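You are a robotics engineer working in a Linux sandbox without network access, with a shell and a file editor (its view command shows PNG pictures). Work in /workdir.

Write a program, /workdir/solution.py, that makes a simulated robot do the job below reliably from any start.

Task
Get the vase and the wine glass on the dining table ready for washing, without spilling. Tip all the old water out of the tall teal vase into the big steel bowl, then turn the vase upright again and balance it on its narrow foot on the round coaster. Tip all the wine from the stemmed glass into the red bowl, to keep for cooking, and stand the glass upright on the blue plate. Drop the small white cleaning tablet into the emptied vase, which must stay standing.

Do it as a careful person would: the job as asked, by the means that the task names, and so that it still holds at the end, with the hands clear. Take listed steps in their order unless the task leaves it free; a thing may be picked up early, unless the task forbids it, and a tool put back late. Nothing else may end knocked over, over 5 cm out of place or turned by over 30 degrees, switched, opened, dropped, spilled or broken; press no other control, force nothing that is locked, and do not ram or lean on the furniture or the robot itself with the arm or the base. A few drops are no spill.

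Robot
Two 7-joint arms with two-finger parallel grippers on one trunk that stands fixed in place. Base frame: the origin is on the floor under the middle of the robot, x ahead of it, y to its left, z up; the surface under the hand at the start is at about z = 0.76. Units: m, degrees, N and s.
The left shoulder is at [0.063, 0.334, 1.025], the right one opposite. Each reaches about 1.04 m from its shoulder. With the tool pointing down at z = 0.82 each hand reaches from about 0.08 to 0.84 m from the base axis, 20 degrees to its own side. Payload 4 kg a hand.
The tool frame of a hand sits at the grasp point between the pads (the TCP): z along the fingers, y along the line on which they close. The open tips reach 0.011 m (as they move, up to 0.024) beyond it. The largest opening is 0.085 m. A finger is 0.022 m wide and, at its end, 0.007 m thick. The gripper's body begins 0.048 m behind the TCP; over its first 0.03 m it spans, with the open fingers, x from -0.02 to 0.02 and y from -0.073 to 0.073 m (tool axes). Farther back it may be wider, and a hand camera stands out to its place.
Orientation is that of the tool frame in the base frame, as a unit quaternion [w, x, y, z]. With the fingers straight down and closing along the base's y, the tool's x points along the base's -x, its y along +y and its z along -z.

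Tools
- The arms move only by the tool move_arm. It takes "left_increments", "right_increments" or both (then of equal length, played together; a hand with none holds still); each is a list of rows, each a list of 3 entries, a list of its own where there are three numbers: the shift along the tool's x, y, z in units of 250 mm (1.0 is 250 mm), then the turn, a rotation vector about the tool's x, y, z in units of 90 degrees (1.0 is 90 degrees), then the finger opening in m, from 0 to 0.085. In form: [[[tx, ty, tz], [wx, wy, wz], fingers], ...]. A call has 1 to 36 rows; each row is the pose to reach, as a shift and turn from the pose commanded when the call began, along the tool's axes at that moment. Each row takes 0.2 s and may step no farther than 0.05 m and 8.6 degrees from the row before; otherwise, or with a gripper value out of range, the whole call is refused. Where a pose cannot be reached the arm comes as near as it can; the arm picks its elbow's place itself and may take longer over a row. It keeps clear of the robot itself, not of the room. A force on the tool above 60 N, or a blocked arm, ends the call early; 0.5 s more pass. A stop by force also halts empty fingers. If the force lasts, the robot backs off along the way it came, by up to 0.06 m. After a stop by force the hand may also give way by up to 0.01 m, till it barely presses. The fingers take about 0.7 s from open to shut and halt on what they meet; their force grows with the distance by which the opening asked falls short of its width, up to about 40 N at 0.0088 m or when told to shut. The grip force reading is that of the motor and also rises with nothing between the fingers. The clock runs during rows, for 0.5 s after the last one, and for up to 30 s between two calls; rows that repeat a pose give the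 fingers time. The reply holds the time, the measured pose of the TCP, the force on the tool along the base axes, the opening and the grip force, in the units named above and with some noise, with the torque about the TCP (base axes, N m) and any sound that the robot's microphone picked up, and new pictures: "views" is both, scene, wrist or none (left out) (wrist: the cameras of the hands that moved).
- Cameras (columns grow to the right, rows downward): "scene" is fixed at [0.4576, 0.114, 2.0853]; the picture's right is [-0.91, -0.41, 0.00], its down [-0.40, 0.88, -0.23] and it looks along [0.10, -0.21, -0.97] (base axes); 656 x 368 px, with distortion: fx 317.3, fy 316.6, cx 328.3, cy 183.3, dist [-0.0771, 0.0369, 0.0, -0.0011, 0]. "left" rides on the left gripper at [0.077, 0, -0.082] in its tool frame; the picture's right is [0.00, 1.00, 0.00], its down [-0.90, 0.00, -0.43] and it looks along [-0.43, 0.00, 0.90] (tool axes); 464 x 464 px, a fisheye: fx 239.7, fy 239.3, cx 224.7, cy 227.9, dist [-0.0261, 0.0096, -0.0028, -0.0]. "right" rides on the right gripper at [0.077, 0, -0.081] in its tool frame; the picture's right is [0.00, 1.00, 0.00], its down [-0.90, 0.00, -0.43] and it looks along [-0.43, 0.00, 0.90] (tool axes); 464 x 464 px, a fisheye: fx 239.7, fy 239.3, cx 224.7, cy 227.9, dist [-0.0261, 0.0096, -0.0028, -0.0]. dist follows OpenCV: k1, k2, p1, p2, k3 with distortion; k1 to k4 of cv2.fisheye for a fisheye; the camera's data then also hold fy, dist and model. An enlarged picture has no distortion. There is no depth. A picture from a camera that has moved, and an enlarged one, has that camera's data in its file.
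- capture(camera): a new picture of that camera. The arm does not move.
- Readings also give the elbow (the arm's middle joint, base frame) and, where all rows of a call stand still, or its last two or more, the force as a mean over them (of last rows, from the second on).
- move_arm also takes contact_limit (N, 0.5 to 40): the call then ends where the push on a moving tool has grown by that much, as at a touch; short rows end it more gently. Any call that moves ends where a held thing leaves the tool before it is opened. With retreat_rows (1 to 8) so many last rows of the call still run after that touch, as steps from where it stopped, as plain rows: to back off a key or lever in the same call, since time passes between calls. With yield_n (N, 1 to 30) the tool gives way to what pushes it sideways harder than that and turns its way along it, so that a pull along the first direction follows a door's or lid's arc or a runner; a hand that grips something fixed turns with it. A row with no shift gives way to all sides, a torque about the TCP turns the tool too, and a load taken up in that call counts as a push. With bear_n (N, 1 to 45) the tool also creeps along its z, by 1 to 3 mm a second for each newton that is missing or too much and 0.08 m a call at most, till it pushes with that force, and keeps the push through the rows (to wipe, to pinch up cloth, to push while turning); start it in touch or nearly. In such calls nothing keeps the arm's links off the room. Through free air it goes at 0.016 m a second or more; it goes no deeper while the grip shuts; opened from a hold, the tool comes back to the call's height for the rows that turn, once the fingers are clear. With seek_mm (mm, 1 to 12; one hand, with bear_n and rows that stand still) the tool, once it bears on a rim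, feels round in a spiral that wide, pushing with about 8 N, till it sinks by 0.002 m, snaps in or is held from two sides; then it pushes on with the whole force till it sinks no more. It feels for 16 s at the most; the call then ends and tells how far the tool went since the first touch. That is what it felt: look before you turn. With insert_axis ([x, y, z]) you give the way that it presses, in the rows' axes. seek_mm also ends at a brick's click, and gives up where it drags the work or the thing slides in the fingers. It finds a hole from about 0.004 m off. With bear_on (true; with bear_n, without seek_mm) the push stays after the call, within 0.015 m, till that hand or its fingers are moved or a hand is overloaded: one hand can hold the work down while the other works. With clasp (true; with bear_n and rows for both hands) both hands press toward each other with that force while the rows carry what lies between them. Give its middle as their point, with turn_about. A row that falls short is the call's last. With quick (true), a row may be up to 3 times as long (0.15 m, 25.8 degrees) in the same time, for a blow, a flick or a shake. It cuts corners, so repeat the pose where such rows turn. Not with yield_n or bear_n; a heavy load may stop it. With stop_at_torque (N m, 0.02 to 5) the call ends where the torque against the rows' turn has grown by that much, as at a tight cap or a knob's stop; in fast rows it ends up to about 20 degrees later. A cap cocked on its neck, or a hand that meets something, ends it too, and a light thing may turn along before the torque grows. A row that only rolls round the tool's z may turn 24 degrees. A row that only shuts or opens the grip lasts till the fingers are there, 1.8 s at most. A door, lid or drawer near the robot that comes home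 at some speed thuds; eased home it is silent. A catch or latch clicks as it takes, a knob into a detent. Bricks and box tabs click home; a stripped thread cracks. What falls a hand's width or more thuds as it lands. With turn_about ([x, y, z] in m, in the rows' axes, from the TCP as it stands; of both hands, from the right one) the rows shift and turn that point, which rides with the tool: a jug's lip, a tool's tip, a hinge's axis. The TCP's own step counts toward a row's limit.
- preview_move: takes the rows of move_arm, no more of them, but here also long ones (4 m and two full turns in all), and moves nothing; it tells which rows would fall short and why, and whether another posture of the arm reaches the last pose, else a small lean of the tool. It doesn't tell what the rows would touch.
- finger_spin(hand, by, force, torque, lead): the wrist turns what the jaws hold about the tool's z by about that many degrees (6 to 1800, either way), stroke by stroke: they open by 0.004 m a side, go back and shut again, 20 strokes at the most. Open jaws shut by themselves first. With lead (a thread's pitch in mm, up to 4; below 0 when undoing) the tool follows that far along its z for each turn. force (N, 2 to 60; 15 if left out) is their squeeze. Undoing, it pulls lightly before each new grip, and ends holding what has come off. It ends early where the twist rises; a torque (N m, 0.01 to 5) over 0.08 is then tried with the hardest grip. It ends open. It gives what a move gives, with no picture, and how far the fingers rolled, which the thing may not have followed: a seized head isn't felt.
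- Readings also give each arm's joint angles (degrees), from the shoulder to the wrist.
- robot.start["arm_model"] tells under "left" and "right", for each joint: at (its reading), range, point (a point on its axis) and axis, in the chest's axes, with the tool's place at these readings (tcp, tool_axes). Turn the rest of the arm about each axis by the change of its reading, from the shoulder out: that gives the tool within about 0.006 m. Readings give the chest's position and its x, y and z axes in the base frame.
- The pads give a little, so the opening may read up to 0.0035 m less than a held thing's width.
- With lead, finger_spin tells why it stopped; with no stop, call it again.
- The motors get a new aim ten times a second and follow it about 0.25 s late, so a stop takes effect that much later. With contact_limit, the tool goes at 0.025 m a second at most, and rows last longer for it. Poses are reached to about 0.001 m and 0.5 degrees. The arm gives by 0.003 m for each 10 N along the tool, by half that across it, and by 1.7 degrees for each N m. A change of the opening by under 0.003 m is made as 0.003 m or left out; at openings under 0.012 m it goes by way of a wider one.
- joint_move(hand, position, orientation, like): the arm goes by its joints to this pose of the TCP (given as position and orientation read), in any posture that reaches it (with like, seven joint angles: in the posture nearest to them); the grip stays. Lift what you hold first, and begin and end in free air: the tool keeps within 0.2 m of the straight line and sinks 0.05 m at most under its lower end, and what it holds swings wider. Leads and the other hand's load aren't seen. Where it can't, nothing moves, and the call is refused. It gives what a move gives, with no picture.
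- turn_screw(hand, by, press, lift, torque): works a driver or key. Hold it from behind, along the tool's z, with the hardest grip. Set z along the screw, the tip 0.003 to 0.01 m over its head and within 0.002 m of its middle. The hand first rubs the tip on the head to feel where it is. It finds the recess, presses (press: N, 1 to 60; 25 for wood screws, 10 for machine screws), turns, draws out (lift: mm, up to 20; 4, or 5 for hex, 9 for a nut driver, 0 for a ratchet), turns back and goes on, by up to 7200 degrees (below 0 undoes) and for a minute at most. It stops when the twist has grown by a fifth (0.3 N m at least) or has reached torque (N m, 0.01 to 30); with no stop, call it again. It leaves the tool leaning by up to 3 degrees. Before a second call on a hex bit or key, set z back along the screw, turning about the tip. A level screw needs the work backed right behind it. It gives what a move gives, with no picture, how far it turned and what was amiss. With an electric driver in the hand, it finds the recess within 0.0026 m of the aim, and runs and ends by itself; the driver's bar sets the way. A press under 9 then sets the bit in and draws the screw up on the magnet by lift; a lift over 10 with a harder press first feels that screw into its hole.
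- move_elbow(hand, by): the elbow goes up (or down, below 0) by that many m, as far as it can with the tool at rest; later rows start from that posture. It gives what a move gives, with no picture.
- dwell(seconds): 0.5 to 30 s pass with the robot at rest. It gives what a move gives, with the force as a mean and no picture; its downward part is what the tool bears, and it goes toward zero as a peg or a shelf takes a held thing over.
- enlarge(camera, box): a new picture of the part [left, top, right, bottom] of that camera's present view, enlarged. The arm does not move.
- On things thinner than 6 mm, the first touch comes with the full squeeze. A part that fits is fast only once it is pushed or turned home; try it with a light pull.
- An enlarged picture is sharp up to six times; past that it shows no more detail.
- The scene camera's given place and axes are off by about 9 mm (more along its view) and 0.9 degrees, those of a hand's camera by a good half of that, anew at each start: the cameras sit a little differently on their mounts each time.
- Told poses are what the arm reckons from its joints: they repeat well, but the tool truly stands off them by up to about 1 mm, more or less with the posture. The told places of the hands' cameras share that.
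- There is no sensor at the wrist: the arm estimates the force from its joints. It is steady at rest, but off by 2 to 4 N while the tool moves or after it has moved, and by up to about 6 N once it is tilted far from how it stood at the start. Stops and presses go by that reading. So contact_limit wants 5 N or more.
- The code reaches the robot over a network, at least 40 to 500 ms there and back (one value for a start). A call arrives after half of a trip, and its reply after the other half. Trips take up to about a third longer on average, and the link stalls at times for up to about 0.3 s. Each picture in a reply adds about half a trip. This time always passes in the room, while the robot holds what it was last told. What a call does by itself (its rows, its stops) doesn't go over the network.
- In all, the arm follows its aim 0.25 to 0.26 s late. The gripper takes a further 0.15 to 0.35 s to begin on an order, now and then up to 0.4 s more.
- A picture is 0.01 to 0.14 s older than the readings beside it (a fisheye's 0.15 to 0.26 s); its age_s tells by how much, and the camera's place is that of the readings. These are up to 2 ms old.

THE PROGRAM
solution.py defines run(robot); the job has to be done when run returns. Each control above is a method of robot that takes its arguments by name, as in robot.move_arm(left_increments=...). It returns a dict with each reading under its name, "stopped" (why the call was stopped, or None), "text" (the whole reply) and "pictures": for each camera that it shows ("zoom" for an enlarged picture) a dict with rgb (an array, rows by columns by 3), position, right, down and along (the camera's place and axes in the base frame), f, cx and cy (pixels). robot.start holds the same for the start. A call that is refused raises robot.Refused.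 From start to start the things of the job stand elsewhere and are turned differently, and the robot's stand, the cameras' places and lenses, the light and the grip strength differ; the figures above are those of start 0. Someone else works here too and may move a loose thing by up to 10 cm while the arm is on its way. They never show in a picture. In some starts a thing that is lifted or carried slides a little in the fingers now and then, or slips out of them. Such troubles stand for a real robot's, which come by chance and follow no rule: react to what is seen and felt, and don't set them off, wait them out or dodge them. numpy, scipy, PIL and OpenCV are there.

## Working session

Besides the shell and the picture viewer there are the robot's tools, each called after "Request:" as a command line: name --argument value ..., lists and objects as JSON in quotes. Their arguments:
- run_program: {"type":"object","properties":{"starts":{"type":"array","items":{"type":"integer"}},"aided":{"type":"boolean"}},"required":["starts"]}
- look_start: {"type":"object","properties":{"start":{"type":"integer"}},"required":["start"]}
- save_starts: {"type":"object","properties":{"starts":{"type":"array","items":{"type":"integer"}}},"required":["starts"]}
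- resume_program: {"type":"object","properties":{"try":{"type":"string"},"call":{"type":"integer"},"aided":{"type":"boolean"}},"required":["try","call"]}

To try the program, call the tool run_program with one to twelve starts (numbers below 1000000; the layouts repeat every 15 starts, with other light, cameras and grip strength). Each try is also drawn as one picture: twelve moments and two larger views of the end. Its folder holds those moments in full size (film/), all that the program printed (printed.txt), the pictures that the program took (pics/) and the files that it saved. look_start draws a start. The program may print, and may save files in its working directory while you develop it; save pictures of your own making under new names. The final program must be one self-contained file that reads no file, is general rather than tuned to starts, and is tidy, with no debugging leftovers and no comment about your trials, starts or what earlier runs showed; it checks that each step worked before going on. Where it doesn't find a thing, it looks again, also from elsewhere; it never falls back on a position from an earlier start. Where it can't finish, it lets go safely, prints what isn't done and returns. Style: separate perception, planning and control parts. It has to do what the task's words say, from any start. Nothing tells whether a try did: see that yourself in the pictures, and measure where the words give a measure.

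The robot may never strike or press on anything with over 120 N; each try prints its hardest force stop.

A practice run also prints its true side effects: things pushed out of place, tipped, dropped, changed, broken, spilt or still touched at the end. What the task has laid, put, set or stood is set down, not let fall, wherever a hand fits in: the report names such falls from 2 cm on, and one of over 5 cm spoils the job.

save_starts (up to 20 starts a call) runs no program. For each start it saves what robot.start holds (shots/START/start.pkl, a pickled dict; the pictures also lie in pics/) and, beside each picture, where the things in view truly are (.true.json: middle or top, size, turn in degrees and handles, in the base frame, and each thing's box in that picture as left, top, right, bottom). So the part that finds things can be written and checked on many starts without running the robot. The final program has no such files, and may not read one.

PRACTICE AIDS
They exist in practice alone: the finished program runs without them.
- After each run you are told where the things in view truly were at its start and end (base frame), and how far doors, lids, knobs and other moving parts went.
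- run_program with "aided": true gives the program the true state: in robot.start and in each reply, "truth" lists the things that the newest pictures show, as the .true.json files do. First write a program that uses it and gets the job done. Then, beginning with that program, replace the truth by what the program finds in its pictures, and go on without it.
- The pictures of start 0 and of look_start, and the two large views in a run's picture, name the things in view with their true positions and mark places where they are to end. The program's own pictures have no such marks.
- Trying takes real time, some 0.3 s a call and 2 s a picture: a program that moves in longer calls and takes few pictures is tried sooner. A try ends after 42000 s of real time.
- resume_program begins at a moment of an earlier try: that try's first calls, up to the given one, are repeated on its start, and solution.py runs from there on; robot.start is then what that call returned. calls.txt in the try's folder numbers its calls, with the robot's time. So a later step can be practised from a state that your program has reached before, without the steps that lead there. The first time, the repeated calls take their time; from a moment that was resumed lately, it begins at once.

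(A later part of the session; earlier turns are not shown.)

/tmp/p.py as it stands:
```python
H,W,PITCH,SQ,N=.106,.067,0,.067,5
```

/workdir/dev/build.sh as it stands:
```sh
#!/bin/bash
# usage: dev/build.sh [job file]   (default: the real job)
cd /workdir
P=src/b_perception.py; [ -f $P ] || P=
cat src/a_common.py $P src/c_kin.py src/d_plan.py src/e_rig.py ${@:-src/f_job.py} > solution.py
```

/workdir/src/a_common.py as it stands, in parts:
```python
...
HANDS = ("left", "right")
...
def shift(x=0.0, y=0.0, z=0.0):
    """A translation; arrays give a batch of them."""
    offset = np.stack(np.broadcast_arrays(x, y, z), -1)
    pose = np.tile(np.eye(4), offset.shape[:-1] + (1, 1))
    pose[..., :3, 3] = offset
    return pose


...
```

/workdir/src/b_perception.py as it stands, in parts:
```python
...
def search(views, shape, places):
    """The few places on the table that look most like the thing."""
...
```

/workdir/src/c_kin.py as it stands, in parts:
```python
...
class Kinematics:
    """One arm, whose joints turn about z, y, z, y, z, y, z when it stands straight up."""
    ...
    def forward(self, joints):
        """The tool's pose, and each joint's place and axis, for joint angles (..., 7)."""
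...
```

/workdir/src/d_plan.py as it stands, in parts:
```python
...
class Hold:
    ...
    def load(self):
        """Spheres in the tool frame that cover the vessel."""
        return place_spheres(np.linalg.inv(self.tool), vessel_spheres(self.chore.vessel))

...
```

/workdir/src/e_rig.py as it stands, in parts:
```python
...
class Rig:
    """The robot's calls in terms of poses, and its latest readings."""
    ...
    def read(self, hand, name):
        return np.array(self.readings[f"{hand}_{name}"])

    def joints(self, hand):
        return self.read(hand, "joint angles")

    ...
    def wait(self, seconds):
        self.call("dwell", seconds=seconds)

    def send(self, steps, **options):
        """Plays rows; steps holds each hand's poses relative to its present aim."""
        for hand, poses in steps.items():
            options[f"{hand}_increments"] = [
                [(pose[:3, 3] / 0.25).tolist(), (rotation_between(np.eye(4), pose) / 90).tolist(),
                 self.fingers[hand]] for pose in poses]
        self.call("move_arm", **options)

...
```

Request:
run_program --starts '[100,101,102,103,104,105,106,107]'

```text
start 100: the program ran to its end; ended at 524 s after 306 calls; force stops 0; side effects: none; picture: runs/033_start100/film.png
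truly, at the start (base frame, m): tall vase middle [0.649, 0.267, 0.905], turned 19.0 degrees; steel mixing bowl middle [0.805, -0.063, 0.822], turned 92.0 degrees; coaster middle [0.416, -0.062, 0.763], turned -146.0 degrees; wine glass middle [0.625, -0.216, 0.855], turned -177.0 degrees; popcorn bowl middle [0.826, -0.413, 0.806], turned 94.0 degrees; waffle plate middle [0.517, -0.423, 0.773], turned 123.0 degrees; dishwasher tablet middle [0.465, 0.221, 0.768], turned -119.0 degrees
truly, at the end (base frame, m): tall vase middle [0.67, 0.286, 0.905], turned 24.0 degrees; steel mixing bowl middle [0.805, -0.063, 0.822], turned 92.0 degrees; coaster middle [0.416, -0.062, 0.763], turned -146.0 degrees; wine glass middle [0.625, -0.216, 0.855], turned -177.0 degrees; popcorn bowl middle [0.826, -0.413, 0.806], turned 94.0 degrees; waffle plate middle [0.517, -0.423, 0.773], turned 123.0 degrees; dishwasher tablet middle [0.465, 0.221, 0.768], turned -119.0 degrees
A step did not work: the right hand fell short by 0.019 m and 1 degrees
A step did not work: the right hand fell short by 0.017 m and 1 degrees
A step did not work: the right hand fell short by 0.019 m and 1 degrees
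A step did not work: the right hand fell short by 0.017 m and 1 degrees
A step did not work: the right hand fell short by 0.020 m and 1 degrees
A step did not work: the right hand fell short by 0.017 m and 1 degrees
A step did not work: the right hand fell short by 0.020 m and 1 degrees
A step did not work: the right hand fell short by 0.017 m and 1 degrees
A step did not work: the right hand fell short by 0.019 m and 1 degrees
A step did not work: the right hand fell short by 0.017 m and 1 degrees
A step did not work: the right hand fell short by 0.019 m and 1 degrees
A step did not work: the right hand fell short by 0.017 m and 1 degrees
A step did not work: the right hand fell short by 0.020 m and 1 degrees
A step did not work: the right hand fell short by 0.017 m and 1 degrees
A step did not work: the right hand fell short by 0.020 m and 1 degrees
A step did not work: the right hand fell short by 0.017 m and 1 degrees
Not done: tipping the vase out into the steel bowl
Not done: standing the vase on the coaster
Not done: tipping the wine glass out into the red bowl
Not done: standing the wine glass on the blue plate
Not done: dropping the tablet into the vase

start 101: the program ran to its end; ended at 396 s after 231 calls; force stops 0; side effects: none; picture: runs/033_start101/film.png
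truly, at the start (base frame, m): tall vase middle [0.451, 0.038, 0.905], turned 125.0 degrees; steel mixing bowl middle [0.797, -0.027, 0.822], turned 86.0 degrees; coaster middle [0.672, -0.252, 0.763], turned 100.0 degrees; wine glass middle [0.467, -0.264, 0.855], turned 168.0 degrees; popcorn bowl middle [0.725, -0.495, 0.806], turned 94.0 degrees; waffle plate middle [0.432, -0.516, 0.773], turned -104.0 degrees; dishwasher tablet middle [0.817, 0.236, 0.768], turned 177.0 degrees
truly, at the end (base frame, m): tall vase middle [0.673, -0.251, 0.912], turned 90.0 degrees; steel mixing bowl middle [0.797, -0.027, 0.822], turned 86.0 degrees; coaster middle [0.672, -0.252, 0.763], turned 100.0 degrees; wine glass middle [0.431, -0.51, 0.86], turned 122.0 degrees; popcorn bowl middle [0.725, -0.495, 0.806], turned 94.0 degrees; waffle plate middle [0.432, -0.516, 0.773], turned -104.0 degrees
The job is done.

start 102: the program ran to its end; ended at 363 s after 201 calls; force stops 0; side effects: none; picture: runs/033_start102/film.png
truly, at the start (base frame, m): tall vase middle [0.363, 0.187, 0.905], turned 158.0 degrees; steel mixing bowl middle [0.711, -0.131, 0.822], turned -3.0 degrees; coaster middle [0.325, -0.055, 0.763], turned 14.0 degrees; wine glass middle [0.453, -0.167, 0.855], turned -65.0 degrees; popcorn bowl middle [0.752, -0.436, 0.806], turned 177.0 degrees; waffle plate middle [0.46, -0.356, 0.773], turned 91.0 degrees; dishwasher tablet middle [0.692, 0.287, 0.768], turned 107.0 degrees
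truly, at the end (base frame, m): tall vase middle [0.325, -0.058, 0.912], turned 138.0 degrees; steel mixing bowl middle [0.711, -0.131, 0.822], turned -3.0 degrees; coaster middle [0.325, -0.055, 0.763], turned 14.0 degrees; wine glass middle [0.457, -0.354, 0.86], turned -84.0 degrees; popcorn bowl middle [0.752, -0.436, 0.806], turned 177.0 degrees; waffle plate middle [0.46, -0.356, 0.773], turned 91.0 degrees
The job is done.

start 103: the program ran to its end; ended at 436 s after 207 calls; force stops 0; side effects: none; picture: runs/033_start103/film.png
truly, at the start (base frame, m): tall vase middle [0.459, 0.176, 0.905], turned -175.0 degrees; steel mixing bowl middle [0.761, 0.036, 0.822], turned 79.0 degrees; coaster middle [0.456, -0.07, 0.763], turned -120.0 degrees; wine glass middle [0.489, -0.236, 0.855], turned -122.0 degrees; popcorn bowl middle [0.803, -0.314, 0.806], turned -175.0 degrees; waffle plate middle [0.547, -0.451, 0.773], turned -172.0 degrees; dishwasher tablet middle [0.636, 0.269, 0.768], turned 40.0 degrees
truly, at the end (base frame, m): tall vase middle [0.456, -0.072, 0.912], turned 55.0 degrees; steel mixing bowl middle [0.761, 0.036, 0.822], turned 79.0 degrees; coaster middle [0.456, -0.07, 0.763], turned -120.0 degrees; wine glass middle [0.548, -0.448, 0.86], turned -140.0 degrees; popcorn bowl middle [0.803, -0.314, 0.806], turned -175.0 degrees; waffle plate middle [0.547, -0.451, 0.773], turned -172.0 degrees; dishwasher tablet middle [0.458, -0.073, 0.783], turned -8.0 degrees
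The job is done.

start 104: the program ran to its end; ended at 361 s after 211 calls; force stops 0; side effects: none; picture: runs/033_start104/film.png
truly, at the start (base frame, m): tall vase middle [0.635, 0.2, 0.905], turned -34.0 degrees; steel mixing bowl middle [0.747, -0.106, 0.822], turned 91.0 degrees; coaster middle [0.487, -0.113, 0.763], turned 58.0 degrees; wine glass middle [0.494, -0.243, 0.855], turned -105.0 degrees; popcorn bowl middle [0.707, -0.515, 0.806], turned 89.0 degrees; waffle plate middle [0.432, -0.446, 0.773], turned 32.0 degrees; dishwasher tablet middle [0.416, 0.122, 0.768], turned 124.0 degrees
truly, at the end (base frame, m): tall vase middle [0.488, -0.112, 0.912], turned -156.0 degrees; steel mixing bowl middle [0.747, -0.106, 0.822], turned 91.0 degrees; coaster middle [0.487, -0.114, 0.763], turned 58.0 degrees; wine glass middle [0.433, -0.439, 0.86], turned -135.0 degrees; popcorn bowl middle [0.707, -0.515, 0.806], turned 89.0 degrees; waffle plate middle [0.432, -0.446, 0.773], turned 32.0 degrees; dishwasher tablet middle [0.491, -0.115, 0.783], turned 166.0 degrees
The job is done.

start 105: the program ran to its end; ended at 387 s after 201 calls; force stops 0; side effects: none; picture: runs/033_start105/film.png
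truly, at the start (base frame, m): tall vase middle [0.386, 0.092, 0.905], turned 103.0 degrees; steel mixing bowl middle [0.734, -0.052, 0.822], turned -88.0 degrees; coaster middle [0.423, -0.097, 0.763], turned -13.0 degrees; wine glass middle [0.548, -0.253, 0.855], turned 44.0 degrees; popcorn bowl middle [0.779, -0.435, 0.806], turned 179.0 degrees; waffle plate middle [0.525, -0.475, 0.773], turned -161.0 degrees; dishwasher tablet middle [0.443, 0.321, 0.768], turned -73.0 degrees
truly, at the end (base frame, m): tall vase middle [0.421, -0.097, 0.912], turned 88.0 degrees; steel mixing bowl middle [0.734, -0.052, 0.822], turned -88.0 degrees; coaster middle [0.423, -0.097, 0.763], turned -13.0 degrees; wine glass middle [0.522, -0.471, 0.86], turned 35.0 degrees; popcorn bowl middle [0.779, -0.435, 0.806], turned 179.0 degrees; waffle plate middle [0.525, -0.475, 0.773], turned -161.0 degrees; dishwasher tablet middle [0.424, -0.097, 0.783], turned -18.0 degrees
The job is done.

start 106: the program ran to its end; ended at 354 s after 201 calls; force stops 0; side effects: none; picture: runs/033_start106/film.png
truly, at the start (base frame, m): tall vase middle [0.671, 0.239, 0.905], turned 179.0 degrees; steel mixing bowl middle [0.638, -0.078, 0.822], turned 0.0 degrees; coaster middle [0.411, 0.03, 0.763], turned 124.0 degrees; wine glass middle [0.577, -0.305, 0.855], turned -52.0 degrees; popcorn bowl middle [0.81, -0.378, 0.806], turned -99.0 degrees; waffle plate middle [0.559, -0.485, 0.773], turned 179.0 degrees; dishwasher tablet middle [0.431, 0.183, 0.768], turned 25.0 degrees
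truly, at the end (base frame, m): tall vase middle [0.416, 0.027, 0.912], turned 130.0 degrees; steel mixing bowl middle [0.638, -0.078, 0.822], turned 0.0 degrees; coaster middle [0.412, 0.03, 0.763], turned 124.0 degrees; wine glass middle [0.56, -0.478, 0.86], turned -73.0 degrees; popcorn bowl middle [0.81, -0.378, 0.806], turned -99.0 degrees; waffle plate middle [0.559, -0.485, 0.773], turned 179.0 degrees
The job is done.

start 107: the program ran to its end; ended at 366 s after 210 calls; force stops 0; side effects: none; picture: runs/033_start107/film.png
truly, at the start (base frame, m): tall vase middle [0.511, 0.016, 0.905], turned -171.0 degrees; steel mixing bowl middle [0.728, -0.167, 0.822], turned 87.0 degrees; coaster middle [0.322, -0.136, 0.763], turned -170.0 degrees; wine glass middle [0.399, -0.348, 0.855], turned 64.0 degrees; popcorn bowl middle [0.71, -0.566, 0.806], turned 4.0 degrees; waffle plate middle [0.388, -0.516, 0.773], turned -3.0 degrees; dishwasher tablet middle [0.671, 0.058, 0.768], turned -128.0 degrees
truly, at the end (base frame, m): tall vase middle [0.321, -0.134, 0.912], turned -70.0 degrees; steel mixing bowl middle [0.728, -0.167, 0.822], turned 87.0 degrees; coaster middle [0.322, -0.136, 0.763], turned -170.0 degrees; wine glass middle [0.387, -0.514, 0.86], turned 35.0 degrees; popcorn bowl middle [0.71, -0.566, 0.806], turned 4.0 degrees; waffle plate middle [0.388, -0.516, 0.773], turned -3.0 degrees; dishwasher tablet middle [0.32, -0.134, 0.783], turned -105.0 degrees
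The job is done.
```

```bash
cd /workdir; ls runs/033_start100; sed -n 1,75p runs/033_start100/calls.txt | cut -c1-220
```

```text
calls.txt
film
film.png
pics
printed.txt
solution.py
1 2.8 s joint_move
2 5.6 s joint_move
3 5.6 s capture
4 5.7 s capture
5 8.6 s joint_move
6 11.3 s joint_move
7 11.4 s capture
8 11.4 s capture
9 11.5 s capture
10 31.5 s joint_move
11 33.1 s move_arm
12 33.1 s capture
13 33.2 s capture
14 33.3 s capture
15 38.0 s move_arm
16 38.0 s capture
17 38.1 s capture
18 38.2 s capture
19 41.0 s move_arm
20 41.0 s capture
21 41.1 s capture
22 41.2 s capture
23 44.5 s move_arm
24 44.5 s capture
25 44.6 s capture
26 44.9 s capture
27 46.7 s move_arm
28 48.4 s move_arm
29 50.2 s move_arm
30 51.7 s dwell
31 51.8 s capture
32 51.8 s capture
33 51.9 s capture
34 55.3 s move_arm
35 56.8 s dwell
36 56.9 s capture
37 56.9 s capture
38 57.0 s capture
39 59.7 s move_arm
40 61.1 s move_arm
41 64.8 s move_arm
42 66.8 s move_arm
43 78.0 s joint_move
44 78.1 s capture
45 78.1 s capture
46 78.2 s capture
47 92.4 s joint_move
48 94.0 s move_arm
49 94.0 s capture
50 94.1 s capture
51 94.2 s capture
52 98.9 s move_arm
53 99.0 s capture
54 99.0 s capture
55 99.1 s capture
56 101.9 s move_arm
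57 102.0 s capture
58 102.0 s capture
59 102.1 s capture
60 105.5 s move_arm
61 105.6 s capture
62 105.6 s capture
63 105.7 s capture
64 107.5 s move_arm
65 109.1 s move_arm
66 110.8 s move_arm
67 112.4 s dwell
68 112.4 s capture
69 112.5 s capture
70 112.5 s capture
71 116.7 s move_arm
72 118.2 s dwell
73 118.2 s capture
74 118.3 s capture
75 118.4 s capture
```

View /workdir/runs/033_start100/film.png

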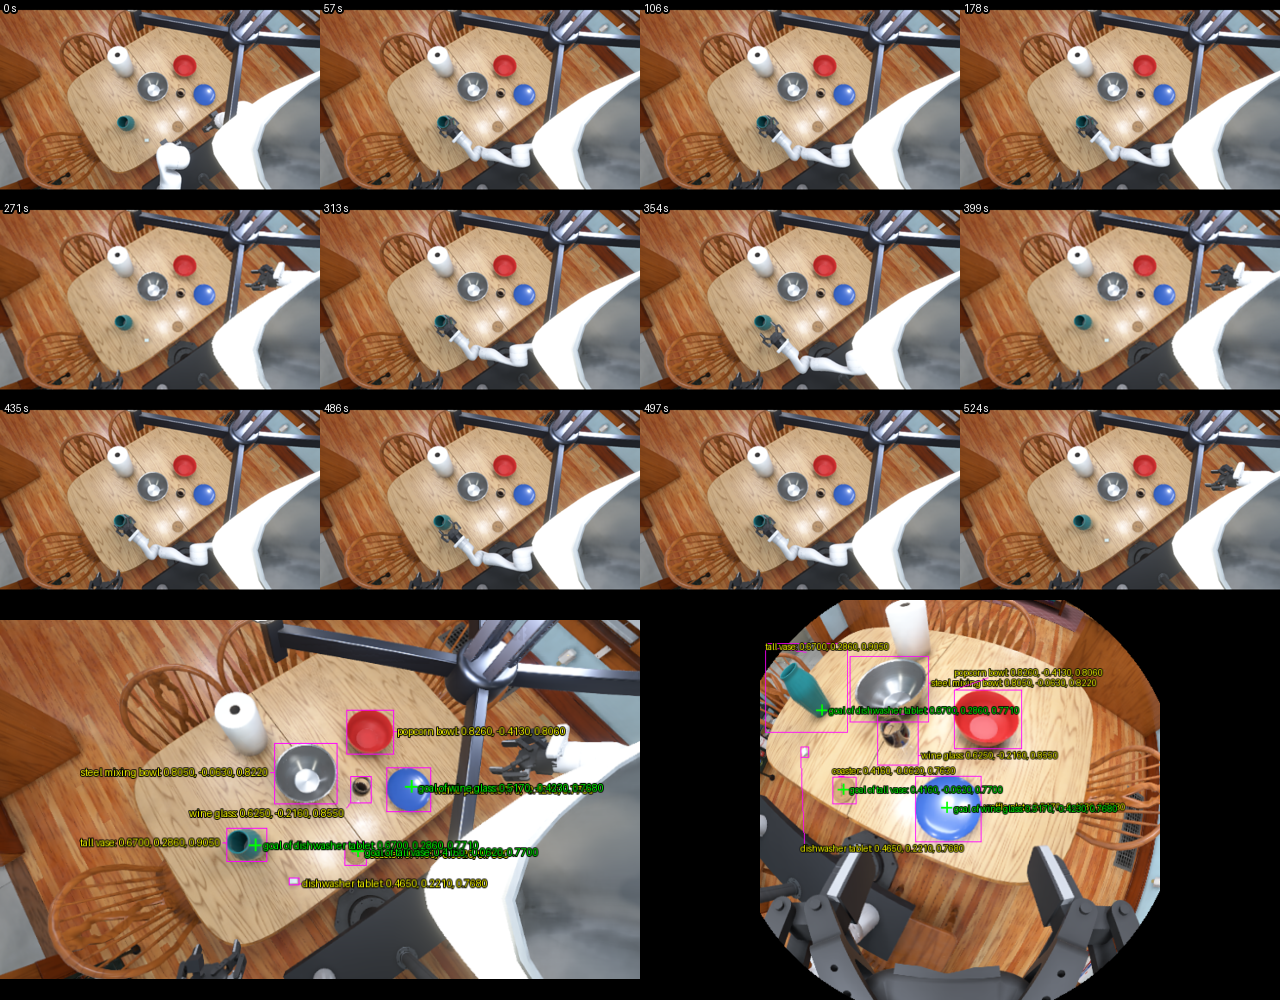

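```bash
cd /workdir && cat dev/log.py | head -80; echo "ROUNDS=2" > /tmp/p.py; dev/build.sh src/f_job.py dev/log.py dev/notruth.py /tmp/p.py
```

```text
# ---- development only: logging, and the truth in place of perception when USE_TRUTH ----
import pickle, traceback
NAMES={'tall vase':VASE,'steel mixing bowl':STEEL_BOWL,'coaster':COASTER,'wine glass':GLASS,'popcorn bowl':RED_BOWL,'waffle plate':PLATE,'dishwasher tablet':TABLET}
LOG={'views':[],'calls':[]}
def run(robot):
    np.set_printoptions(precision=3,suppress=True,linewidth=200)
    state={'truth':{},'job':None}; trace=open('trace.txt','w')
    def say(*a): print(*a,file=trace); trace.flush()
    def absorb(reply):
        for t in reply.get('truth') or []:
            if t['name'] in NAMES:
                sh=NAMES[t['name']]; old=state['truth'].get(sh.name); state['truth'][sh.name]=t; j=state['job']
                held=j and (j.carried is sh or (sh is TABLET and j.emptied=={VASE,GLASS}))
                if old and not held and np.linalg.norm(np.subtract(old['centre'],t['centre']))>.006:
                    m=f"TRUTH MOVED {sh.name} {old['centre']} -> {t['centre']} tilt {t['tilt']} at {j.rig.readings['time']}"; print(m); say(m)
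    views_of=Eyes.views_of
    def logged_views(self,reply):
        absorb(reply); vs=views_of(self,reply); j=state['job']; r=j.rig.readings if j else robot.start
        if not hasattr(self,'lenses'): return vs
        for v in vs:
            v.index=len(LOG['views']); LOG['views'].append(dict(camera=v.camera,picture=v.picture,truth=dict(state['truth']),readings={k:x for k,x in r.items() if k not in('pictures','text','truth')}))
        return vs
    Eyes.views_of=logged_views
    real={n:getattr(Eyes,n,None) for n in ('find','measure_slide','sees_tablet_in','calibrate')}
    def true_pose(shape):
        t=state['truth'].get(shape.name)
        return t and shift(*t['centre'][:2],t['foot_top_z'][0])@turn('z',t['yaw'] if shape is TABLET else 0)
    def find(self,shape,views,places,*a,**k):
        tp=true_pose(shape); before={s.name:p for s,p in places.items()}
        r=tp if USE_TRUTH else real['find'](self,shape,views,places,*a,**k)
        LOG['calls'].append(('find',shape.name,[v.index for v in views],before,r))
        say('   find',shape.name,[v.index for v in views],None if r is None else r[:3,3],'' if r is None or tp is None else f'err {((r-tp)[:3,3]*1000).round(1)}')
        return r
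    def measure_slide(self,view,gripped):
        r=real['measure_slide'](view,gripped); t=state['truth'].get('vase')
        LOG['calls'].append(('slide','vase',[view.index],gripped,r))
        say('   slide',view.index,round(r,3),'' if not t else f"true {.145-(np.linalg.inv(gripped)@[*t['centre'],1])[2]:.3f}")
        return r
    def sees_tablet_in(self,view,vase):
        r=real['sees_tablet_in'](self,view,vase); first=state.setdefault('first',view.index)
        if first!=view.index:
            LOG['calls'].append(('land','vase',[first,view.index],vase,r)); c=ndimage.median_filter(self.vase_bottoms[-1]-self.vase_bottoms[0],7); print('tablet seen to land',r,round(float(c.max()-np.median(c)),2))
        return r
    def calibrate(self,views):
        LOG['calls'].append(('calibrate',None,[v.index for v in views],None,None))
        if not USE_TRUTH: real['calibrate'](self,views); say('mounts',self.mounts)
    Eyes.find,Eyes.measure_slide,Eyes.sees_tablet_in,Eyes.calibrate=find,measure_slide,sees_tablet_in,calibrate
    call=Rig.call
    def logged_call(self,name,**k):
        try: call(self,name,**k)
        except Failed as e: say('  !!',name,e); raise
        finally:
            absorb(self.readings); j=state['job']
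            where='>'.join(f.name for f in traceback.extract_stack() if f.name in vars(Job) and f.name not in('run','attempt'))
            hs=[h for h in HANDS if k.get('hand')==h or h+'_increments' in k]
            m=f"{self.readings['time']:.1f} {where} {name} "+' '.join(f"{h} {self.pose(h)[:3,3]} J{self.joints(h).round().astype(int)} op {self.read(h,'opening')} {self.read(h,'grasp_force')} F{self.read(h,'force')}" for h in hs)
            if j.carried:
                T=self.pose(j.carrier); t=state['truth'].get(j.carried.name); m+=f' load {self.load():.2f} twist {self.twist(j.carrier):.2f}'
                if t: m+=f" | tilt {t['tilt']} in hand {np.round(T[:3,:3].T@(t['centre']-T[:3,3])*1000)}"
            say(m)
    Rig.call=logged_call
    try:
        state['job']=job=Job(robot); job.run()
    finally:
        LOG['start']={k:v for k,v in robot.start.items() if k!='pictures'}
        for v in LOG['views']:
            v['picture']=dict(v['picture']); v['picture']['rgb']=cv2.imencode('.png',np.asarray(v['picture']['rgb'],np.uint8))[1]
        pickle.dump(LOG,open('log.pkl','wb'))
```

Request:
run_program --starts '[100]' --aided true

```text
start 100: the program ran to its end; ended at 79 s after 46 calls; force stops 0; side effects: none; picture: runs/034_start100/film.png
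truly, at the start (base frame, m): tall vase middle [0.649, 0.267, 0.905], turned 19.0 degrees; steel mixing bowl middle [0.805, -0.063, 0.822], turned 92.0 degrees; coaster middle [0.416, -0.062, 0.763], turned -146.0 degrees; wine glass middle [0.625, -0.216, 0.855], turned -177.0 degrees; popcorn bowl middle [0.826, -0.413, 0.806], turned 94.0 degrees; waffle plate middle [0.517, -0.423, 0.773], turned 123.0 degrees; dishwasher tablet middle [0.465, 0.221, 0.768], turned -119.0 degrees
truly, at the end (base frame, m): tall vase middle [0.652, 0.271, 0.905], turned 19.0 degrees; steel mixing bowl middle [0.805, -0.063, 0.822], turned 92.0 degrees; coaster middle [0.416, -0.062, 0.763], turned -146.0 degrees; wine glass middle [0.625, -0.216, 0.855], turned -177.0 degrees; popcorn bowl middle [0.826, -0.413, 0.806], turned 94.0 degrees; waffle plate middle [0.517, -0.423, 0.773], turned 123.0 degrees; dishwasher tablet middle [0.465, 0.221, 0.768], turned -119.0 degrees
A step did not work: the right hand fell short by 0.019 m and 1 degrees
A step did not work: the right hand fell short by 0.017 m and 1 degrees
Not done: tipping the vase out into the steel bowl
Not done: standing the vase on the coaster
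Not done: tipping the wine glass out into the red bowl
Not done: standing the wine glass on the blue plate
Not done: dropping the tablet into the vase
```

```bash
cd /workdir && grep -v '^   ' runs/034_start100/trace.txt | grep '^[0-9 ]' | cut -c1-260; grep "take move_arm" runs/*_start{25,40,55,10}/trace.txt 2>/dev/null| cut -c1-260
```

```text
2.8 take_stock>survey joint_move left [0.417 0.253 1.254] J[  4   2   6  69 -17 100 102] op 0.085 0.1 F[-0.2 -4.6  1.3]
5.5 take_stock>survey joint_move right [ 0.411 -0.299  1.249] J[-10   2   1  70 -18 102 110] op 0.085 0.1 F[-0.1  0.6  0.4]
8.5 take_stock>survey joint_move left [0.42 0.41 1.29] J[-38  -7   2  80 -34  89  60] op 0.085 0.0 F[ 0.8 -0.5 -1.1]
11.3 take_stock>survey joint_move right [ 0.42 -0.49  1.29] J[-30   0  22  74 -37  95  70] op 0.085 0.1 F[ 1.2  1.  -1.3]
30.9 do_chore>close_in>travel joint_move right [0.57  0.245 1.18 ] J[ 66  40  -1  82 -67 -59  52] op 0.085 0.1 F[ 3.5 -0.7 -1. ]
32.5 do_chore>close_in>travel>reach move_arm right [0.569 0.245 1.118] J[ 67  45   0  85 -63 -62  43] op 0.085 0.0 F[ 1.2 -1.9 -1. ]
37.4 do_chore>close_in move_arm right [0.57  0.244 1.035] J[ 67  53   1  87 -59 -66  33] op 0.085 0.0 F[ 1.9 -0.7 -1.6]
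40.3 do_chore>close_in move_arm right [0.603 0.254 1.033] J[ 65  55   1  82 -58 -63  35] op 0.085 0.0 F[ 2.8 -0.7 -1.3]
43.9 do_chore>close_in move_arm right [0.652 0.267 1.034] J[ 62  59   2  73 -58 -57  38] op 0.085 0.0 F[ 1.6 -2.2 -3.2]
45.9 do_chore>close_in move_arm right [0.652 0.267 1.034] J[ 62  59   2  73 -58 -57  38] op 0.085 0.0 F[ 2.6 -1.7 -2.9]
47.5 do_chore>take move_arm right [0.651 0.267 1.034] J[ 62  59   2  73 -58 -57  38] op 0.0788 27.3 F[ 2.3 -0.2 -1.8] load 3.90 twist -0.13 | tilt 0 in hand [-129.   -0.   -2.]
49.3 do_chore>take move_arm right [0.653 0.267 1.035] J[ 61  58   2  73 -59 -56  40] op 0.0788 28.0 F[  2.9  -1.4 -12.3] load 14.50 twist -0.02 | tilt 1 in hand [-129.   -0.   -2.]
50.9 take_stock>clear_hands dwell  load 14.60 twist -0.01 | tilt 1 in hand [-129.    0.   -2.]
55.1 take_stock>clear_hands>put_back>set_down move_arm right [0.652 0.267 1.035] J[ 62  59   2  73 -57 -58  37] op 0.0788 28.1 F[  2.4   0.  -11.7] load 13.90 twist 0.10 | tilt 1 in hand [-129.    0.   -2.]
56.7 give_up>clear_hands dwell  load 14.10 twist 0.10 | tilt 1 in hand [-129.    0.   -2.]
  !! move_arm stopped in row 7 (right hand): the force on the tool changed by as much as was asked; the commanded pose now lies on the row's line, as far along as the tool got
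59.3 give_up>clear_hands>put_back>set_down move_arm right [0.652 0.267 1.035] J[ 62  59   2  73 -57 -58  36] op 0.0788 28.4 F[ 2.9 -0.2 -8. ] load 10.20 twist 0.14 | tilt 1 in hand [-129.    0.   -2.]
60.6 give_up>clear_hands>put_back>set_down>let_go move_arm right [0.651 0.267 1.035] J[ 62  59   2  73 -57 -58  36] op 0.085 0.4 F[ 3.6  0.9 -0.1]
65.2 give_up>clear_hands>put_back>set_down>let_go move_arm right [0.589 0.25  1.066] J[ 66  52   2  84 -59 -63  36] op 0.085 0.0 F[ 2.2 -0.7 -1.4]
67.2 give_up>clear_hands>park>travel>reach move_arm right [0.589 0.251 1.181] J[ 66  42   1  79 -66 -57  51] op 0.085 0.0 F[ 3.4 -0.5 -2. ]
78.4 give_up>clear_hands>park>travel joint_move right [ 0.42 -0.49  1.29] J[ -44    0    8   74  143  -95 -110] op 0.085 0.1 F[1.6 1.3 0.1]
```

```bash
cd /workdir && for r in runs/02[0-9]_* runs/03[0-4]_*; do [ -f $r/trace.txt ] && { echo -n "$r "; grep "do_chore>take move_arm" $r/trace.txt | head -2 | sed -E 's/.*move_arm //; s/twist.*//' | tr '\n' ' '; echo; }; done | cut -c1-260
```

```text
runs/020_start7 right [0.498 0.257 1.034] J[ 75  50   4  95 -59 -68  27] op 0.0787 37.4 F[ 3.4 -0.5 -0.1]  right [0.499 0.257 1.053] J[ 75  48   4  94 -60 -67  30] op 0.0787 37.6 F[  2.2   1.1 -11.8]  
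runs/021_start5 right [0.658 0.131 1.035] J[ 16  52  -4  91  59 -66 -29] op 0.0783 37.9 F[-1.8  0.1 -0.4]  right [0.659 0.131 1.054] J[ 16  50  -4  91  59 -64 -31] op 0.0783 38.2 F[  0.3  -0.4 -13.3]  
runs/021_start8 right [0.684 0.104 1.034] J[ 54  51   3  92 -54 -64  27] op 0.0785 34.5 F[ 1.3  1.5 -1.7]  right [0.684 0.105 1.054] J[ 54  49   3  92 -55 -63  29] op 0.0785 34.2 F[  1.4   0.5 -14.7]  
runs/022_start5 right [ 0.403 -0.311  0.866] J[  66   70   10  124 -116  -76   -8] op 0.0679 38.1 F[-0.1  0.5  0.4]  right [ 0.403 -0.311  0.886] J[  66   67   10  126 -116  -76   -7] op 0.0693 37.5 F[-0.4 -0.3 -2.3]  
runs/023_start5 right [ 0.403 -0.31   0.865] J[  66   70   10  125 -116  -76   -9] op 0.0676 37.2 F[-1.6  0.3  0.8]  right [ 0.403 -0.311  0.886] J[  66   67   10  126 -116  -76   -7] op 0.0676 37.0 F[-0.7  0.1 -2.6]  
runs/025_start11 right [0.454 0.038 1.034] J[ 80  45   3 110 -89 -87  25] op 0.0764 37.6 F[0.1 1.  2.2]  right [0.455 0.037 1.054] J[ 80  43   3 110 -89 -87  28] op 0.0764 38.0 F[  0.8  -0.8 -10.1]  
runs/025_start20 right [0.659 0.128 1.035] J[ 16  52  -4  91  59 -66 -29] op 0.0784 32.1 F[ 2.3 -3.1 -3. ]  right [0.659 0.127 1.055] J[ 16  50  -4  91  60 -64 -31] op 0.0784 31.5 F[  2.6  -1.  -14. ]  
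runs/025_start9 right [0.674 0.221 1.034] J[ 52  53   1  88 -32 -55  19] op 0.0796 41.9 F[-5.2  0.4  1.4]  right [0.676 0.221 1.052] J[ 52  51   1  87 -33 -53  21] op 0.0796 41.5 F[-3.7 -0.8 -8.2]  
runs/028_start14 right [0.636 0.203 1.034] J[ 19  62  -4  66  80 -71 -50] op 0.0789 43.8 F[-1.2 -4.3  3.5]  right [0.637 0.203 1.054] J[ 19  60  -4  66  80 -71 -52] op 0.0789 43.7 F[-0.8 -1.9 -8.5]  
runs/028_start15 right [0.386 0.093 1.034] J[ 13  44  -6 116  85 -84 -19] op 0.0788 30.5 F[ 0.5 -2.  -1.2]  right [0.387 0.093 1.053] J[ 13  41  -6 116  85 -84 -22] op 0.0788 30.8 F[  1.8  -1.1 -11.9]  
runs/028_start16 left [0.672 0.237 1.034] J[-23  46  -5 108  73 -78 -23] op 0.0776 40.5 F[-3.   2.1 -1.3]  left [0.673 0.237 1.054] J[-23  44  -5 108  73 -77 -26] op 0.0776 40.8 F[ -1.5   1.7 -11.3]  
runs/029_start17 right [0.514 0.015 1.034] J[ 72  45   3 111 -81 -84  23] op 0.0775 31.8 F[-4.1 -1.4  1.4] load -2.50  right [0.515 0.015 1.054] J[ 72  43   3 111 -82 -83  26] op 0.0775 31.7 F[ -2.7  -1.8 -10.2] load 9.10  
runs/029_start18 left [0.688 0.229 1.034] J[ 39  46   5 108 -69 -76  22] op 0.0775 39.6 F[-3.5 -0.8 -2.5] load 2.90  left [0.69  0.229 1.054] J[ 39  44   5 107 -69 -75  26] op 0.0775 39.9 F[ -2.4  -2.1 -13.4] load 13.70  
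runs/029_start19 right [0.523 0.043 1.034] J[  6  44  -6 118  66 -78 -15] op 0.0792 22.7 F[ 1.   1.9 -1.2] load 4.20  right [0.524 0.042 1.054] J[  7  41  -6 117  67 -78 -18] op 0.0792 22.7 F[  1.2   2.7 -13. ] load 16.00  
runs/029_start21 right [0.381 0.239 1.033] J[ 82  44   3 116 -47 -74  13] op 0.0789 25.0 F[ 1.7  5.4 -3.4] load 4.50  right [0.381 0.239 1.053] J[ 82  41   3 117 -47 -72  15] op 0.0789 24.7 F[  1.5   6.2 -14.6] load 15.80  
runs/029_start22 right [0.5   0.258 1.034] J[ 75  51   3  94 -60 -68  28] op 0.0792 24.1 F[-0.1 -2.4  3. ] load -6.60  right [0.5   0.259 1.054] J[ 75  48   3  94 -60 -66  31] op 0.0792 23.8 F[ 0.4 -1.5 -9.1] load 5.50  
runs/029_start27 right [0.363 0.188 1.034] J[ 26  52  -4  91  93 -88 -37] op 0.0784 31.9 F[-7.2 -4.   2.7] load -2.10  right [0.363 0.19  1.054] J[ 26  50  -4  90  93 -88 -40] op 0.0784 31.9 F[-5.5 -3.  -9.7] load 10.30  
runs/030_start19 right [0.524 0.041 1.034] J[ 71  45   4 111 -76 -81  22] op 0.0778 23.0 F[-1.6  1.2  2.9] load -1.00  right [0.526 0.04  1.053] J[ 71  43   4 110 -76 -80  25] op 0.0778 22.8 F[-3.1  1.6 -7.2] load 9.00  
runs/030_start22 right [0.499 0.258 1.034] J[ 75  50   3  95 -59 -68  28] op 0.0787 24.0 F[ 0.4 -2.9  1.5] load -4.00  right [0.499 0.259 1.054] J[ 75  48   3  94 -60 -67  30] op 0.0787 23.8 F[-0.8 -1.8 -9.4] load 6.80  
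runs/030_start23 right [0.684 0.107 1.034] J[ 13  54  -5  87  62 -66 -32] op 0.0788 33.5 F[-2.6  0.6 -0.8] load -0.60  right [0.684 0.107 1.054] J[ 13  51  -5  87  63 -64 -34] op 0.0788 34.0 F[ -1.8   0.3 -10.3] load 8.90  
runs/030_start24 right [0.685 0.226 1.034] J[ 51  54   1  85 -33 -54  21] op 0.0788 40.3 F[ 1.4  1.2 -3.3] load 5.00  right [0.686 0.225 1.053] J[ 51  52   1  85 -33 -51  22] op 0.0788 39.9 F[  2.3   0.7 -13.9] load 15.60  
runs/030_start26 right [0.453 0.038 1.035] J[ 80  45   3 110 -89 -87  24] op 0.0764 20.6 F[ 0.6 -3.6  3.1] load -3.40  right [0.454 0.039 1.053] J[ 80  43   3 110 -89 -87  27] op 0.0764 20.2 F[-0.3 -3.  -8. ] load 7.60  
runs/030_start28 right [0.459 0.179 1.034] J[ 21  54  -4  84  90 -85 -41] op 0.0764 25.3 F[-0.1  2.5  5.4] load -7.90  right [0.459 0.179 1.053] J[ 21  52  -4  84  90 -85 -43] op 0.0764 25.7 F[ 0.   4.2 -6.4] load 4.10  
runs/030_start29 right [0.635 0.202 1.034] J[ 19  61  -4  66  80 -71 -50] op 0.0787 41.8 F[2.3 0.5 0.2] load -0.40  right [0.635 0.202 1.054] J[ 19  59  -4  67  79 -71 -51] op 0.0787 42.4 F[  2.   -0.1 -11. ] load 10.80  
runs/030_start30 right [0.386 0.093 1.034] J[ 13  44  -6 116  84 -84 -19] op 0.0787 28.1 F[-1.1  3.2  3.3] load -5.00  right [0.385 0.094 1.054] J[ 13  41  -6 116  84 -83 -22] op 0.0787 28.1 F[-1.6  5.  -7.9] load 6.30  
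runs/031_start19 right [0.523 0.042 1.034] J[  6  44  -6 118  66 -79 -15] op 0.0792 22.7 F[-2.9  0.8 -0.9] load 3.30  right [0.525 0.042 1.054] J[  7  41  -6 117  67 -78 -19] op 0.0792 22.7 F[ -0.3   3.3 -12. ] load 14.30  
runs/031_start26 right [0.453 0.039 1.034] J[ 80  46   3 110 -89 -88  24] op 0.0764 20.5 F[ 1.2 -4.   4.8] load -6.40  right [0.453 0.04  1.054] J[ 80  43   3 110 -89 -87  28] op 0.0764 20.6 F[ 1.  -2.7 -8.7] load 7.10  
runs/031_start28 right [0.458 0.178 1.034] J[ 21  54  -4  84  89 -86 -42] op 0.0764 26.3 F[-1.2  2.4  6.3] load -8.70  right [0.459 0.179 1.053] J[ 21  52  -4  84  90 -85 -43] op 0.0764 25.8 F[ 0.8  3.2 -5.8] load 3.50  
runs/031_start29 right [0.635 0.201 1.034] J[ 20  61  -3  67  79 -72 -50] op 0.0787 42.0 F[ 0.8 -1.4  1.1] load -0.60  right [0.635 0.202 1.052] J[ 20  60  -3  66  79 -71 -52] op 0.0787 42.4 F[  1.6   0.5 -10.4] load 10.80  
runs/031_start31 left [0.673 0.237 1.034] J[-22  46  -4 108  72 -78 -23] op 0.0777 28.1 F[-3.2  3.7 -1.8] load 1.00  left [0.673 0.236 1.056] J[-22  44  -5 108  73 -78 -26] op 0.0777 27.7 F[-1.9  2.9 -1.9] load 0.80  
runs/031_start32 right [0.513 0.015 1.034] J[ 72  45   3 111 -81 -84  23] op 0.0775 33.1 F[ 0.1 -0.7  4.1] load -4.00  right [0.513 0.017 1.053] J[ 72  43   3 111 -81 -83  26] op 0.0775 33.2 F[ 1.1  0.1 -2. ] load 2.20  
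runs/031_start33 left [0.688 0.227 1.034] J[-21  47  -5 106  71 -77 -24] op 0.0775 33.0 F[-1.8 -2.  -1.4] load 0.50  left [0.689 0.227 1.054] J[-21  44  -5 106  72 -76 -27] op 0.0775 33.0 F[  0.1  -3.  -12.4] load 11.40  
runs/031_start34 right [0.523 0.041 1.034] J[ 71  45   3 111 -76 -81  23] op 0.0776 27.7 F[ 0.5 -0.4 -1.2] load 2.60  right [0.524 0.041 1.054] J[ 71  43   3 110 -76 -81  25] op 0.0776 28.1 F[  0.6   0.3 -13.4] load 14.80  
runs/032_start29 right [0.635 0.202 1.034] J[ 20  61  -3  67  78 -72 -49] op 0.0787 41.6 F[ 1.7 -0.7  0.2] load -0.00  right [0.634 0.202 1.055] J[ 20  59  -3  67  79 -71 -52] op 0.0787 41.8 F[  0.4  -0.2 -11.5] load 12.40  
runs/032_start35 right [0.66  0.128 1.035] J[ 58  52   3  91 -58 -66  29] op 0.0788 43.9 F[ 1.2  6.5 -3.7] load 1.70  right [0.661 0.128 1.054] J[ 58  50   4  91 -59 -64  31] op 0.0788 43.5 F[  2.4   4.8 -14.1] load 12.20  
runs/032_start36 right [0.379 0.241 1.034] J[ 30  51  -5  93  82 -79 -34] op 0.0765 26.7 F[ 0.6 -0.2 -1. ] load 3.50  right [0.38  0.242 1.053] J[ 30  49  -6  93  82 -78 -37] op 0.0765 27.1 F[  1.6   1.4 -12.8] load 15.40  
runs/032_start37 right [0.501 0.259 1.035] J[ 75  50   4  95 -59 -67  28] op 0.0794 35.8 F[ 0.5 -4.4  0.6] load -1.60  right [0.501 0.26  1.054] J[ 75  48   4  94 -60 -66  30] op 0.0794 36.0 F[  0.4  -1.6 -10.9] load 9.90  
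runs/032_start38 right [0.684 0.105 1.034] J[ 55  52   4  92 -54 -64  27] op 0.0783 44.6 F[0.  0.5 3.3] load -3.80  right [0.685 0.104 1.054] J[ 55  49   4  92 -55 -63  29] op 0.0783 44.8 F[ 2.9 -1.2 -7.4] load 7.00  
runs/032_start39 right [0.684 0.225 1.034] J[ 52  54   1  85 -33 -54  20] op 0.0792 33.9 F[ 4.5 -1.4 -1.9] load 1.20  right [0.684 0.226 1.055] J[ 52  52   2  85 -34 -51  21] op 0.0792 34.2 F[  3.8   2.  -10.9] load 10.20  
runs/034_start100 right [0.651 0.267 1.034] J[ 62  59   2  73 -58 -57  38] op 0.0788 27.3 F[ 2.3 -0.2 -1.8] load 3.90  right [0.653 0.267 1.035] J[ 61  58   2  73 -59 -56  40] op 0.0788 28.0 F[  2.9  -1.4 -12.3] load 14.50  
```

```bash
cd /workdir && cat > dev/torque.py <<'E'
import re,glob,pickle,sys,numpy as np
exec(''.join(open(f'src/{f}.py').read() for f in('a_common','b_perception','c_kin','d_plan')))
start=pickle.load(open('runs/034_start100/log.pkl','rb'))['start']
K={h:Kinematics(start,h) for h in HANDS}
def torques(h,j,load):
    pose,p,ax=K[h].forward(np.array(j,float))
    sh,el,wr,tcp=p[1],p[3],p[5],pose[:3,3]
    u=lambda a,b:(b-a)/np.linalg.norm(b-a)
    ms=[(1,1.1636,sh+.0996*u(sh,el)),(2,1.1636,sh+.328*u(sh,el)),(3,.93,el+.0755*u(el,wr)),(4,.678,el+.272*u(el,wr)),(5,.678,wr+.0455*u(wr,tcp)),(6,.5,wr+.1356*u(wr,tcp)),(6,1.0,wr+.225*u(wr,tcp)),(6,load/9.81,tcp)]
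    return np.array([sum(np.cross(c-p[i],[0,0,-9.81*m])@ax[i] for k,m,c in ms if k>=i) for i in range(7)])
rows=[]
for f in sorted(glob.glob('runs/0[23]*/trace.txt')):
    done=False
    for l in open(f):
        m=re.match(r'([\d.]+) (\S+) move_arm (left|right) \[.*?\] J\[(.*?)\] op (0.07[5-9]\d*).*in hand \[-1[2-5]\d',l)
        if m:
            j=[float(x) for x in m[4].split()]; rows.append((f.split('/')[1],m[1],m[2].split('>')[-1],j,torques(m[3],j,11.5)))
np.set_printoptions(precision=1,suppress=True)
for i in (1,5):
    print('joint',i+1)
    for r in sorted(rows,key=lambda r:-abs(r[4][i]))[:30 if i==1 else 3]: print(*r)
E
python3 dev/torque.py
```

```text
Traceback (most recent call last):
  File "/workdir/dev/torque.py", line 17, in <module>
    j=[float(x) for x in m[4].split()]; rows.append((f.split('/')[1],m[1],m[2].split('>')[-1],j,torques(m[3],j,11.5)))
       ~~~~~^^^
ValueError: could not convert string to float: '22]'
```

```bash
cd /workdir && python3 - <<'E'
s=open('dev/torque.py').read()
a=s.index("        m=re.match"); b=s.index("np.set_print")
s=s[:a]+'''        if not re.search(r'in hand \\[-1[2-5]\\d',l): continue
        t,w=l.split()[:2]
        for m in re.finditer(r'(left|right) \\[[^]]*\\] J\\[([^]]*)\\] op (0.07[5-9]|0.00)',l):
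            j=[float(x) for x in m[2].split()]; rows.append((f.split('/')[1],t,w.split('>')[-1]+(' helper' if m[3]=='0.00' else ''),np.array(j).astype(int),torques(m[1],j,11.5)))
'''+s[b:]
open('dev/torque.py','w').write(s)
E
python3 dev/torque.py
```

```text
joint 2
030_start26 409.9 take [ 29  58  -4  72  53 -52 -34] [ 0.  36.3  5.  15.   3.1  5.5 -0. ]
030_start26 412.5 take [ 30  56  -3  72  54 -51 -37] [ 0.  36.2  4.7 15.3  3.2  5.3 -0. ]
030_start26 211.3 take [ 28  58  -4  73  54 -53 -35] [ 0.  36.1  5.1 14.8  3.1  5.5 -0. ]
030_start26 213.8 take [ 28  56  -4  72  55 -51 -37] [ 0.  36.1  5.  15.3  3.2  5.3 -0. ]
034_start100 55.1 set_down [ 62  59   2  73 -57 -58  37] [ 0.  35.9 -4.  14.3 -3.5  5.4  0. ]
034_start100 59.3 set_down [ 62  59   2  73 -57 -58  36] [ 0.  35.9 -4.  14.3 -3.5  5.4  0. ]
034_start100 47.5 take [ 62  59   2  73 -58 -57  38] [ 0.  35.9 -4.  14.3 -3.5  5.3  0. ]
034_start100 49.3 take [ 61  58   2  73 -59 -56  40] [ 0.  35.8 -3.9 14.4 -3.5  5.2  0. ]
030_start26 624.1 set_down [ 30  57  -1  76  50 -56 -34] [ 0.  35.8  4.4 14.6  3.1  5.6 -0. ]
030_start26 370.7 set_down [ 29  57  -2  76  51 -55 -34] [ 0.  35.7  4.6 14.6  3.   5.6 -0. ]
030_start26 496.6 lower [ 29  55  -2  75  53 -53 -36] [ 0.  35.7  4.5 15.   3.2  5.4 -0. ]
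030_start26 113.4 tip_out [   0   70   -2   54   85  -80 -175] [ 0.  35.7  7.2 11.9  5.5  3.8 -0. ]
031_start26 108.4 tip_out [   0   70   -2   54   85  -80 -175] [ 0.  35.7  7.2 11.9  5.5  3.8 -0. ]
030_start26 501.9 set_down [ 29  57  -3  76  52 -55 -33] [ 0.  35.6  4.9 14.5  3.   5.6 -0. ]
030_start26 365.7 lower [ 29  55  -3  75  53 -53 -36] [ 0.  35.6  4.7 15.   3.2  5.5 -0. ]
030_start26 541.7 take [ 28  57  -4  76  52 -54 -33] [ 0.  35.6  5.  14.5  2.9  5.7 -0. ]
025_start11 111.2 tip_out [  -2   71   -5   53   88  -79 -175] [ 0.  35.6  7.7 11.8  5.4  3.8 -0. ]
030_start26 544.3 take [ 28  55  -4  75  54 -52 -36] [ 0.  35.5  4.9 15.   3.1  5.5 -0. ]
030_start26 618.7 lower [ 30  54   0  76  52 -54 -37] [ 0.  35.5  4.  15.   3.3  5.4 -0. ]
030_start26 613.0 carry [ 30  49  -1  72  59 -49 -47] [ 0.  35.2  4.  16.1  3.7  4.6 -0. ]
030_start26 491.6 carry [ 29  49  -3  73  59 -48 -45] [ 0.  35.   4.3 16.1  3.5  4.8 -0. ]
030_start26 614.6 carry [ 30  48  -1  73  58 -48 -46] [ 0.  35.   3.8 16.2  3.6  4.7 -0. ]
032_start36 110.1 tip_out [  -2   69    2   58   84  -84 -173] [ 0.  35.   6.5 11.2  5.3  4.1 -0. ]
030_start24 54.2 take [ 51  54   1  85 -33 -54  21] [ 0.  34.9 -2.1 14.5 -1.9  6.3  0. ]
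032_start39 50.3 take [ 52  54   1  85 -33 -54  20] [ 0.  34.9 -2.1 14.5 -1.9  6.3  0. ]
030_start26 360.1 carry [ 29  48  -2  73  59 -48 -46] [ 0.  34.9  4.1 16.2  3.6  4.7 -0. ]
030_start26 361.5 carry [ 29  48  -2  73  59 -48 -46] [ 0.  34.9  4.1 16.2  3.6  4.7 -0. ]
030_start26 490.2 carry [ 29  48  -3  73  59 -48 -46] [ 0.  34.8  4.3 16.2  3.6  4.7 -0. ]
030_start24 56.8 take [ 51  52   1  85 -33 -51  22] [ 0.  34.8 -2.  14.9 -1.9  6.3  0. ]
031_start28 102.4 tip_out [   4   67   -6   63   83  -74 -168] [ 0.  34.8  7.7 11.7  4.8  4.5 -0. ]
joint 6
030_start29 163.5 carry [ 31  18   2 120  -1 -48   0] [ 0.  23.2 -0.  15.3  0.   6.7  0. ]
032_start29 158.0 carry [ 32  18   3 120  -1 -48   0] [ 0.  23.2 -0.1 15.3  0.   6.7  0. ]
032_start36 147.1 carry [ 43  23  12 111  -7 -44   1] [ 0.  25.5 -1.4 16.  -0.   6.7  0. ]
```

```bash
cd /workdir && cat > /tmp/e.py <<'E'

def run(robot):
    np.set_printoptions(precision=3,suppress=True,linewidth=200)
    rig=Rig(robot); h='right'; rig.fingers[h]=.063
    def show(t): print(t,rig.pose(h)[:3,3],rig.joints(h),rig.read(h,'force'),'|',rig.readings['text'].split('\n')[0][:300], [l for l in rig.readings['text'].split('\n') if not l.startswith(('left','right','chest','time'))])
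    def rel(d,n=6):
        p=rig.pose(h)
        try: rig.send({h:[np.linalg.inv(p)@shift(*(np.array(d)*k/n))@p for k in range(1,n+1)]})
        except Failed as e: print(e)
        show(str(d))
    rel((0,0,.02)); rel((0,0,.02)); rig.wait(2); show('wait')
    for i in range(8): rel((-.007,-.007,0)); 
    for i in range(12): rel((.007,.007,0)); 
E
dev/build.sh /tmp/e.py; sed -n 25,29p runs/034_start100/calls.txt
```

```text
25 44.0 s capture
26 44.1 s capture
27 45.9 s move_arm
28 47.5 s move_arm
29 49.3 s move_arm
```

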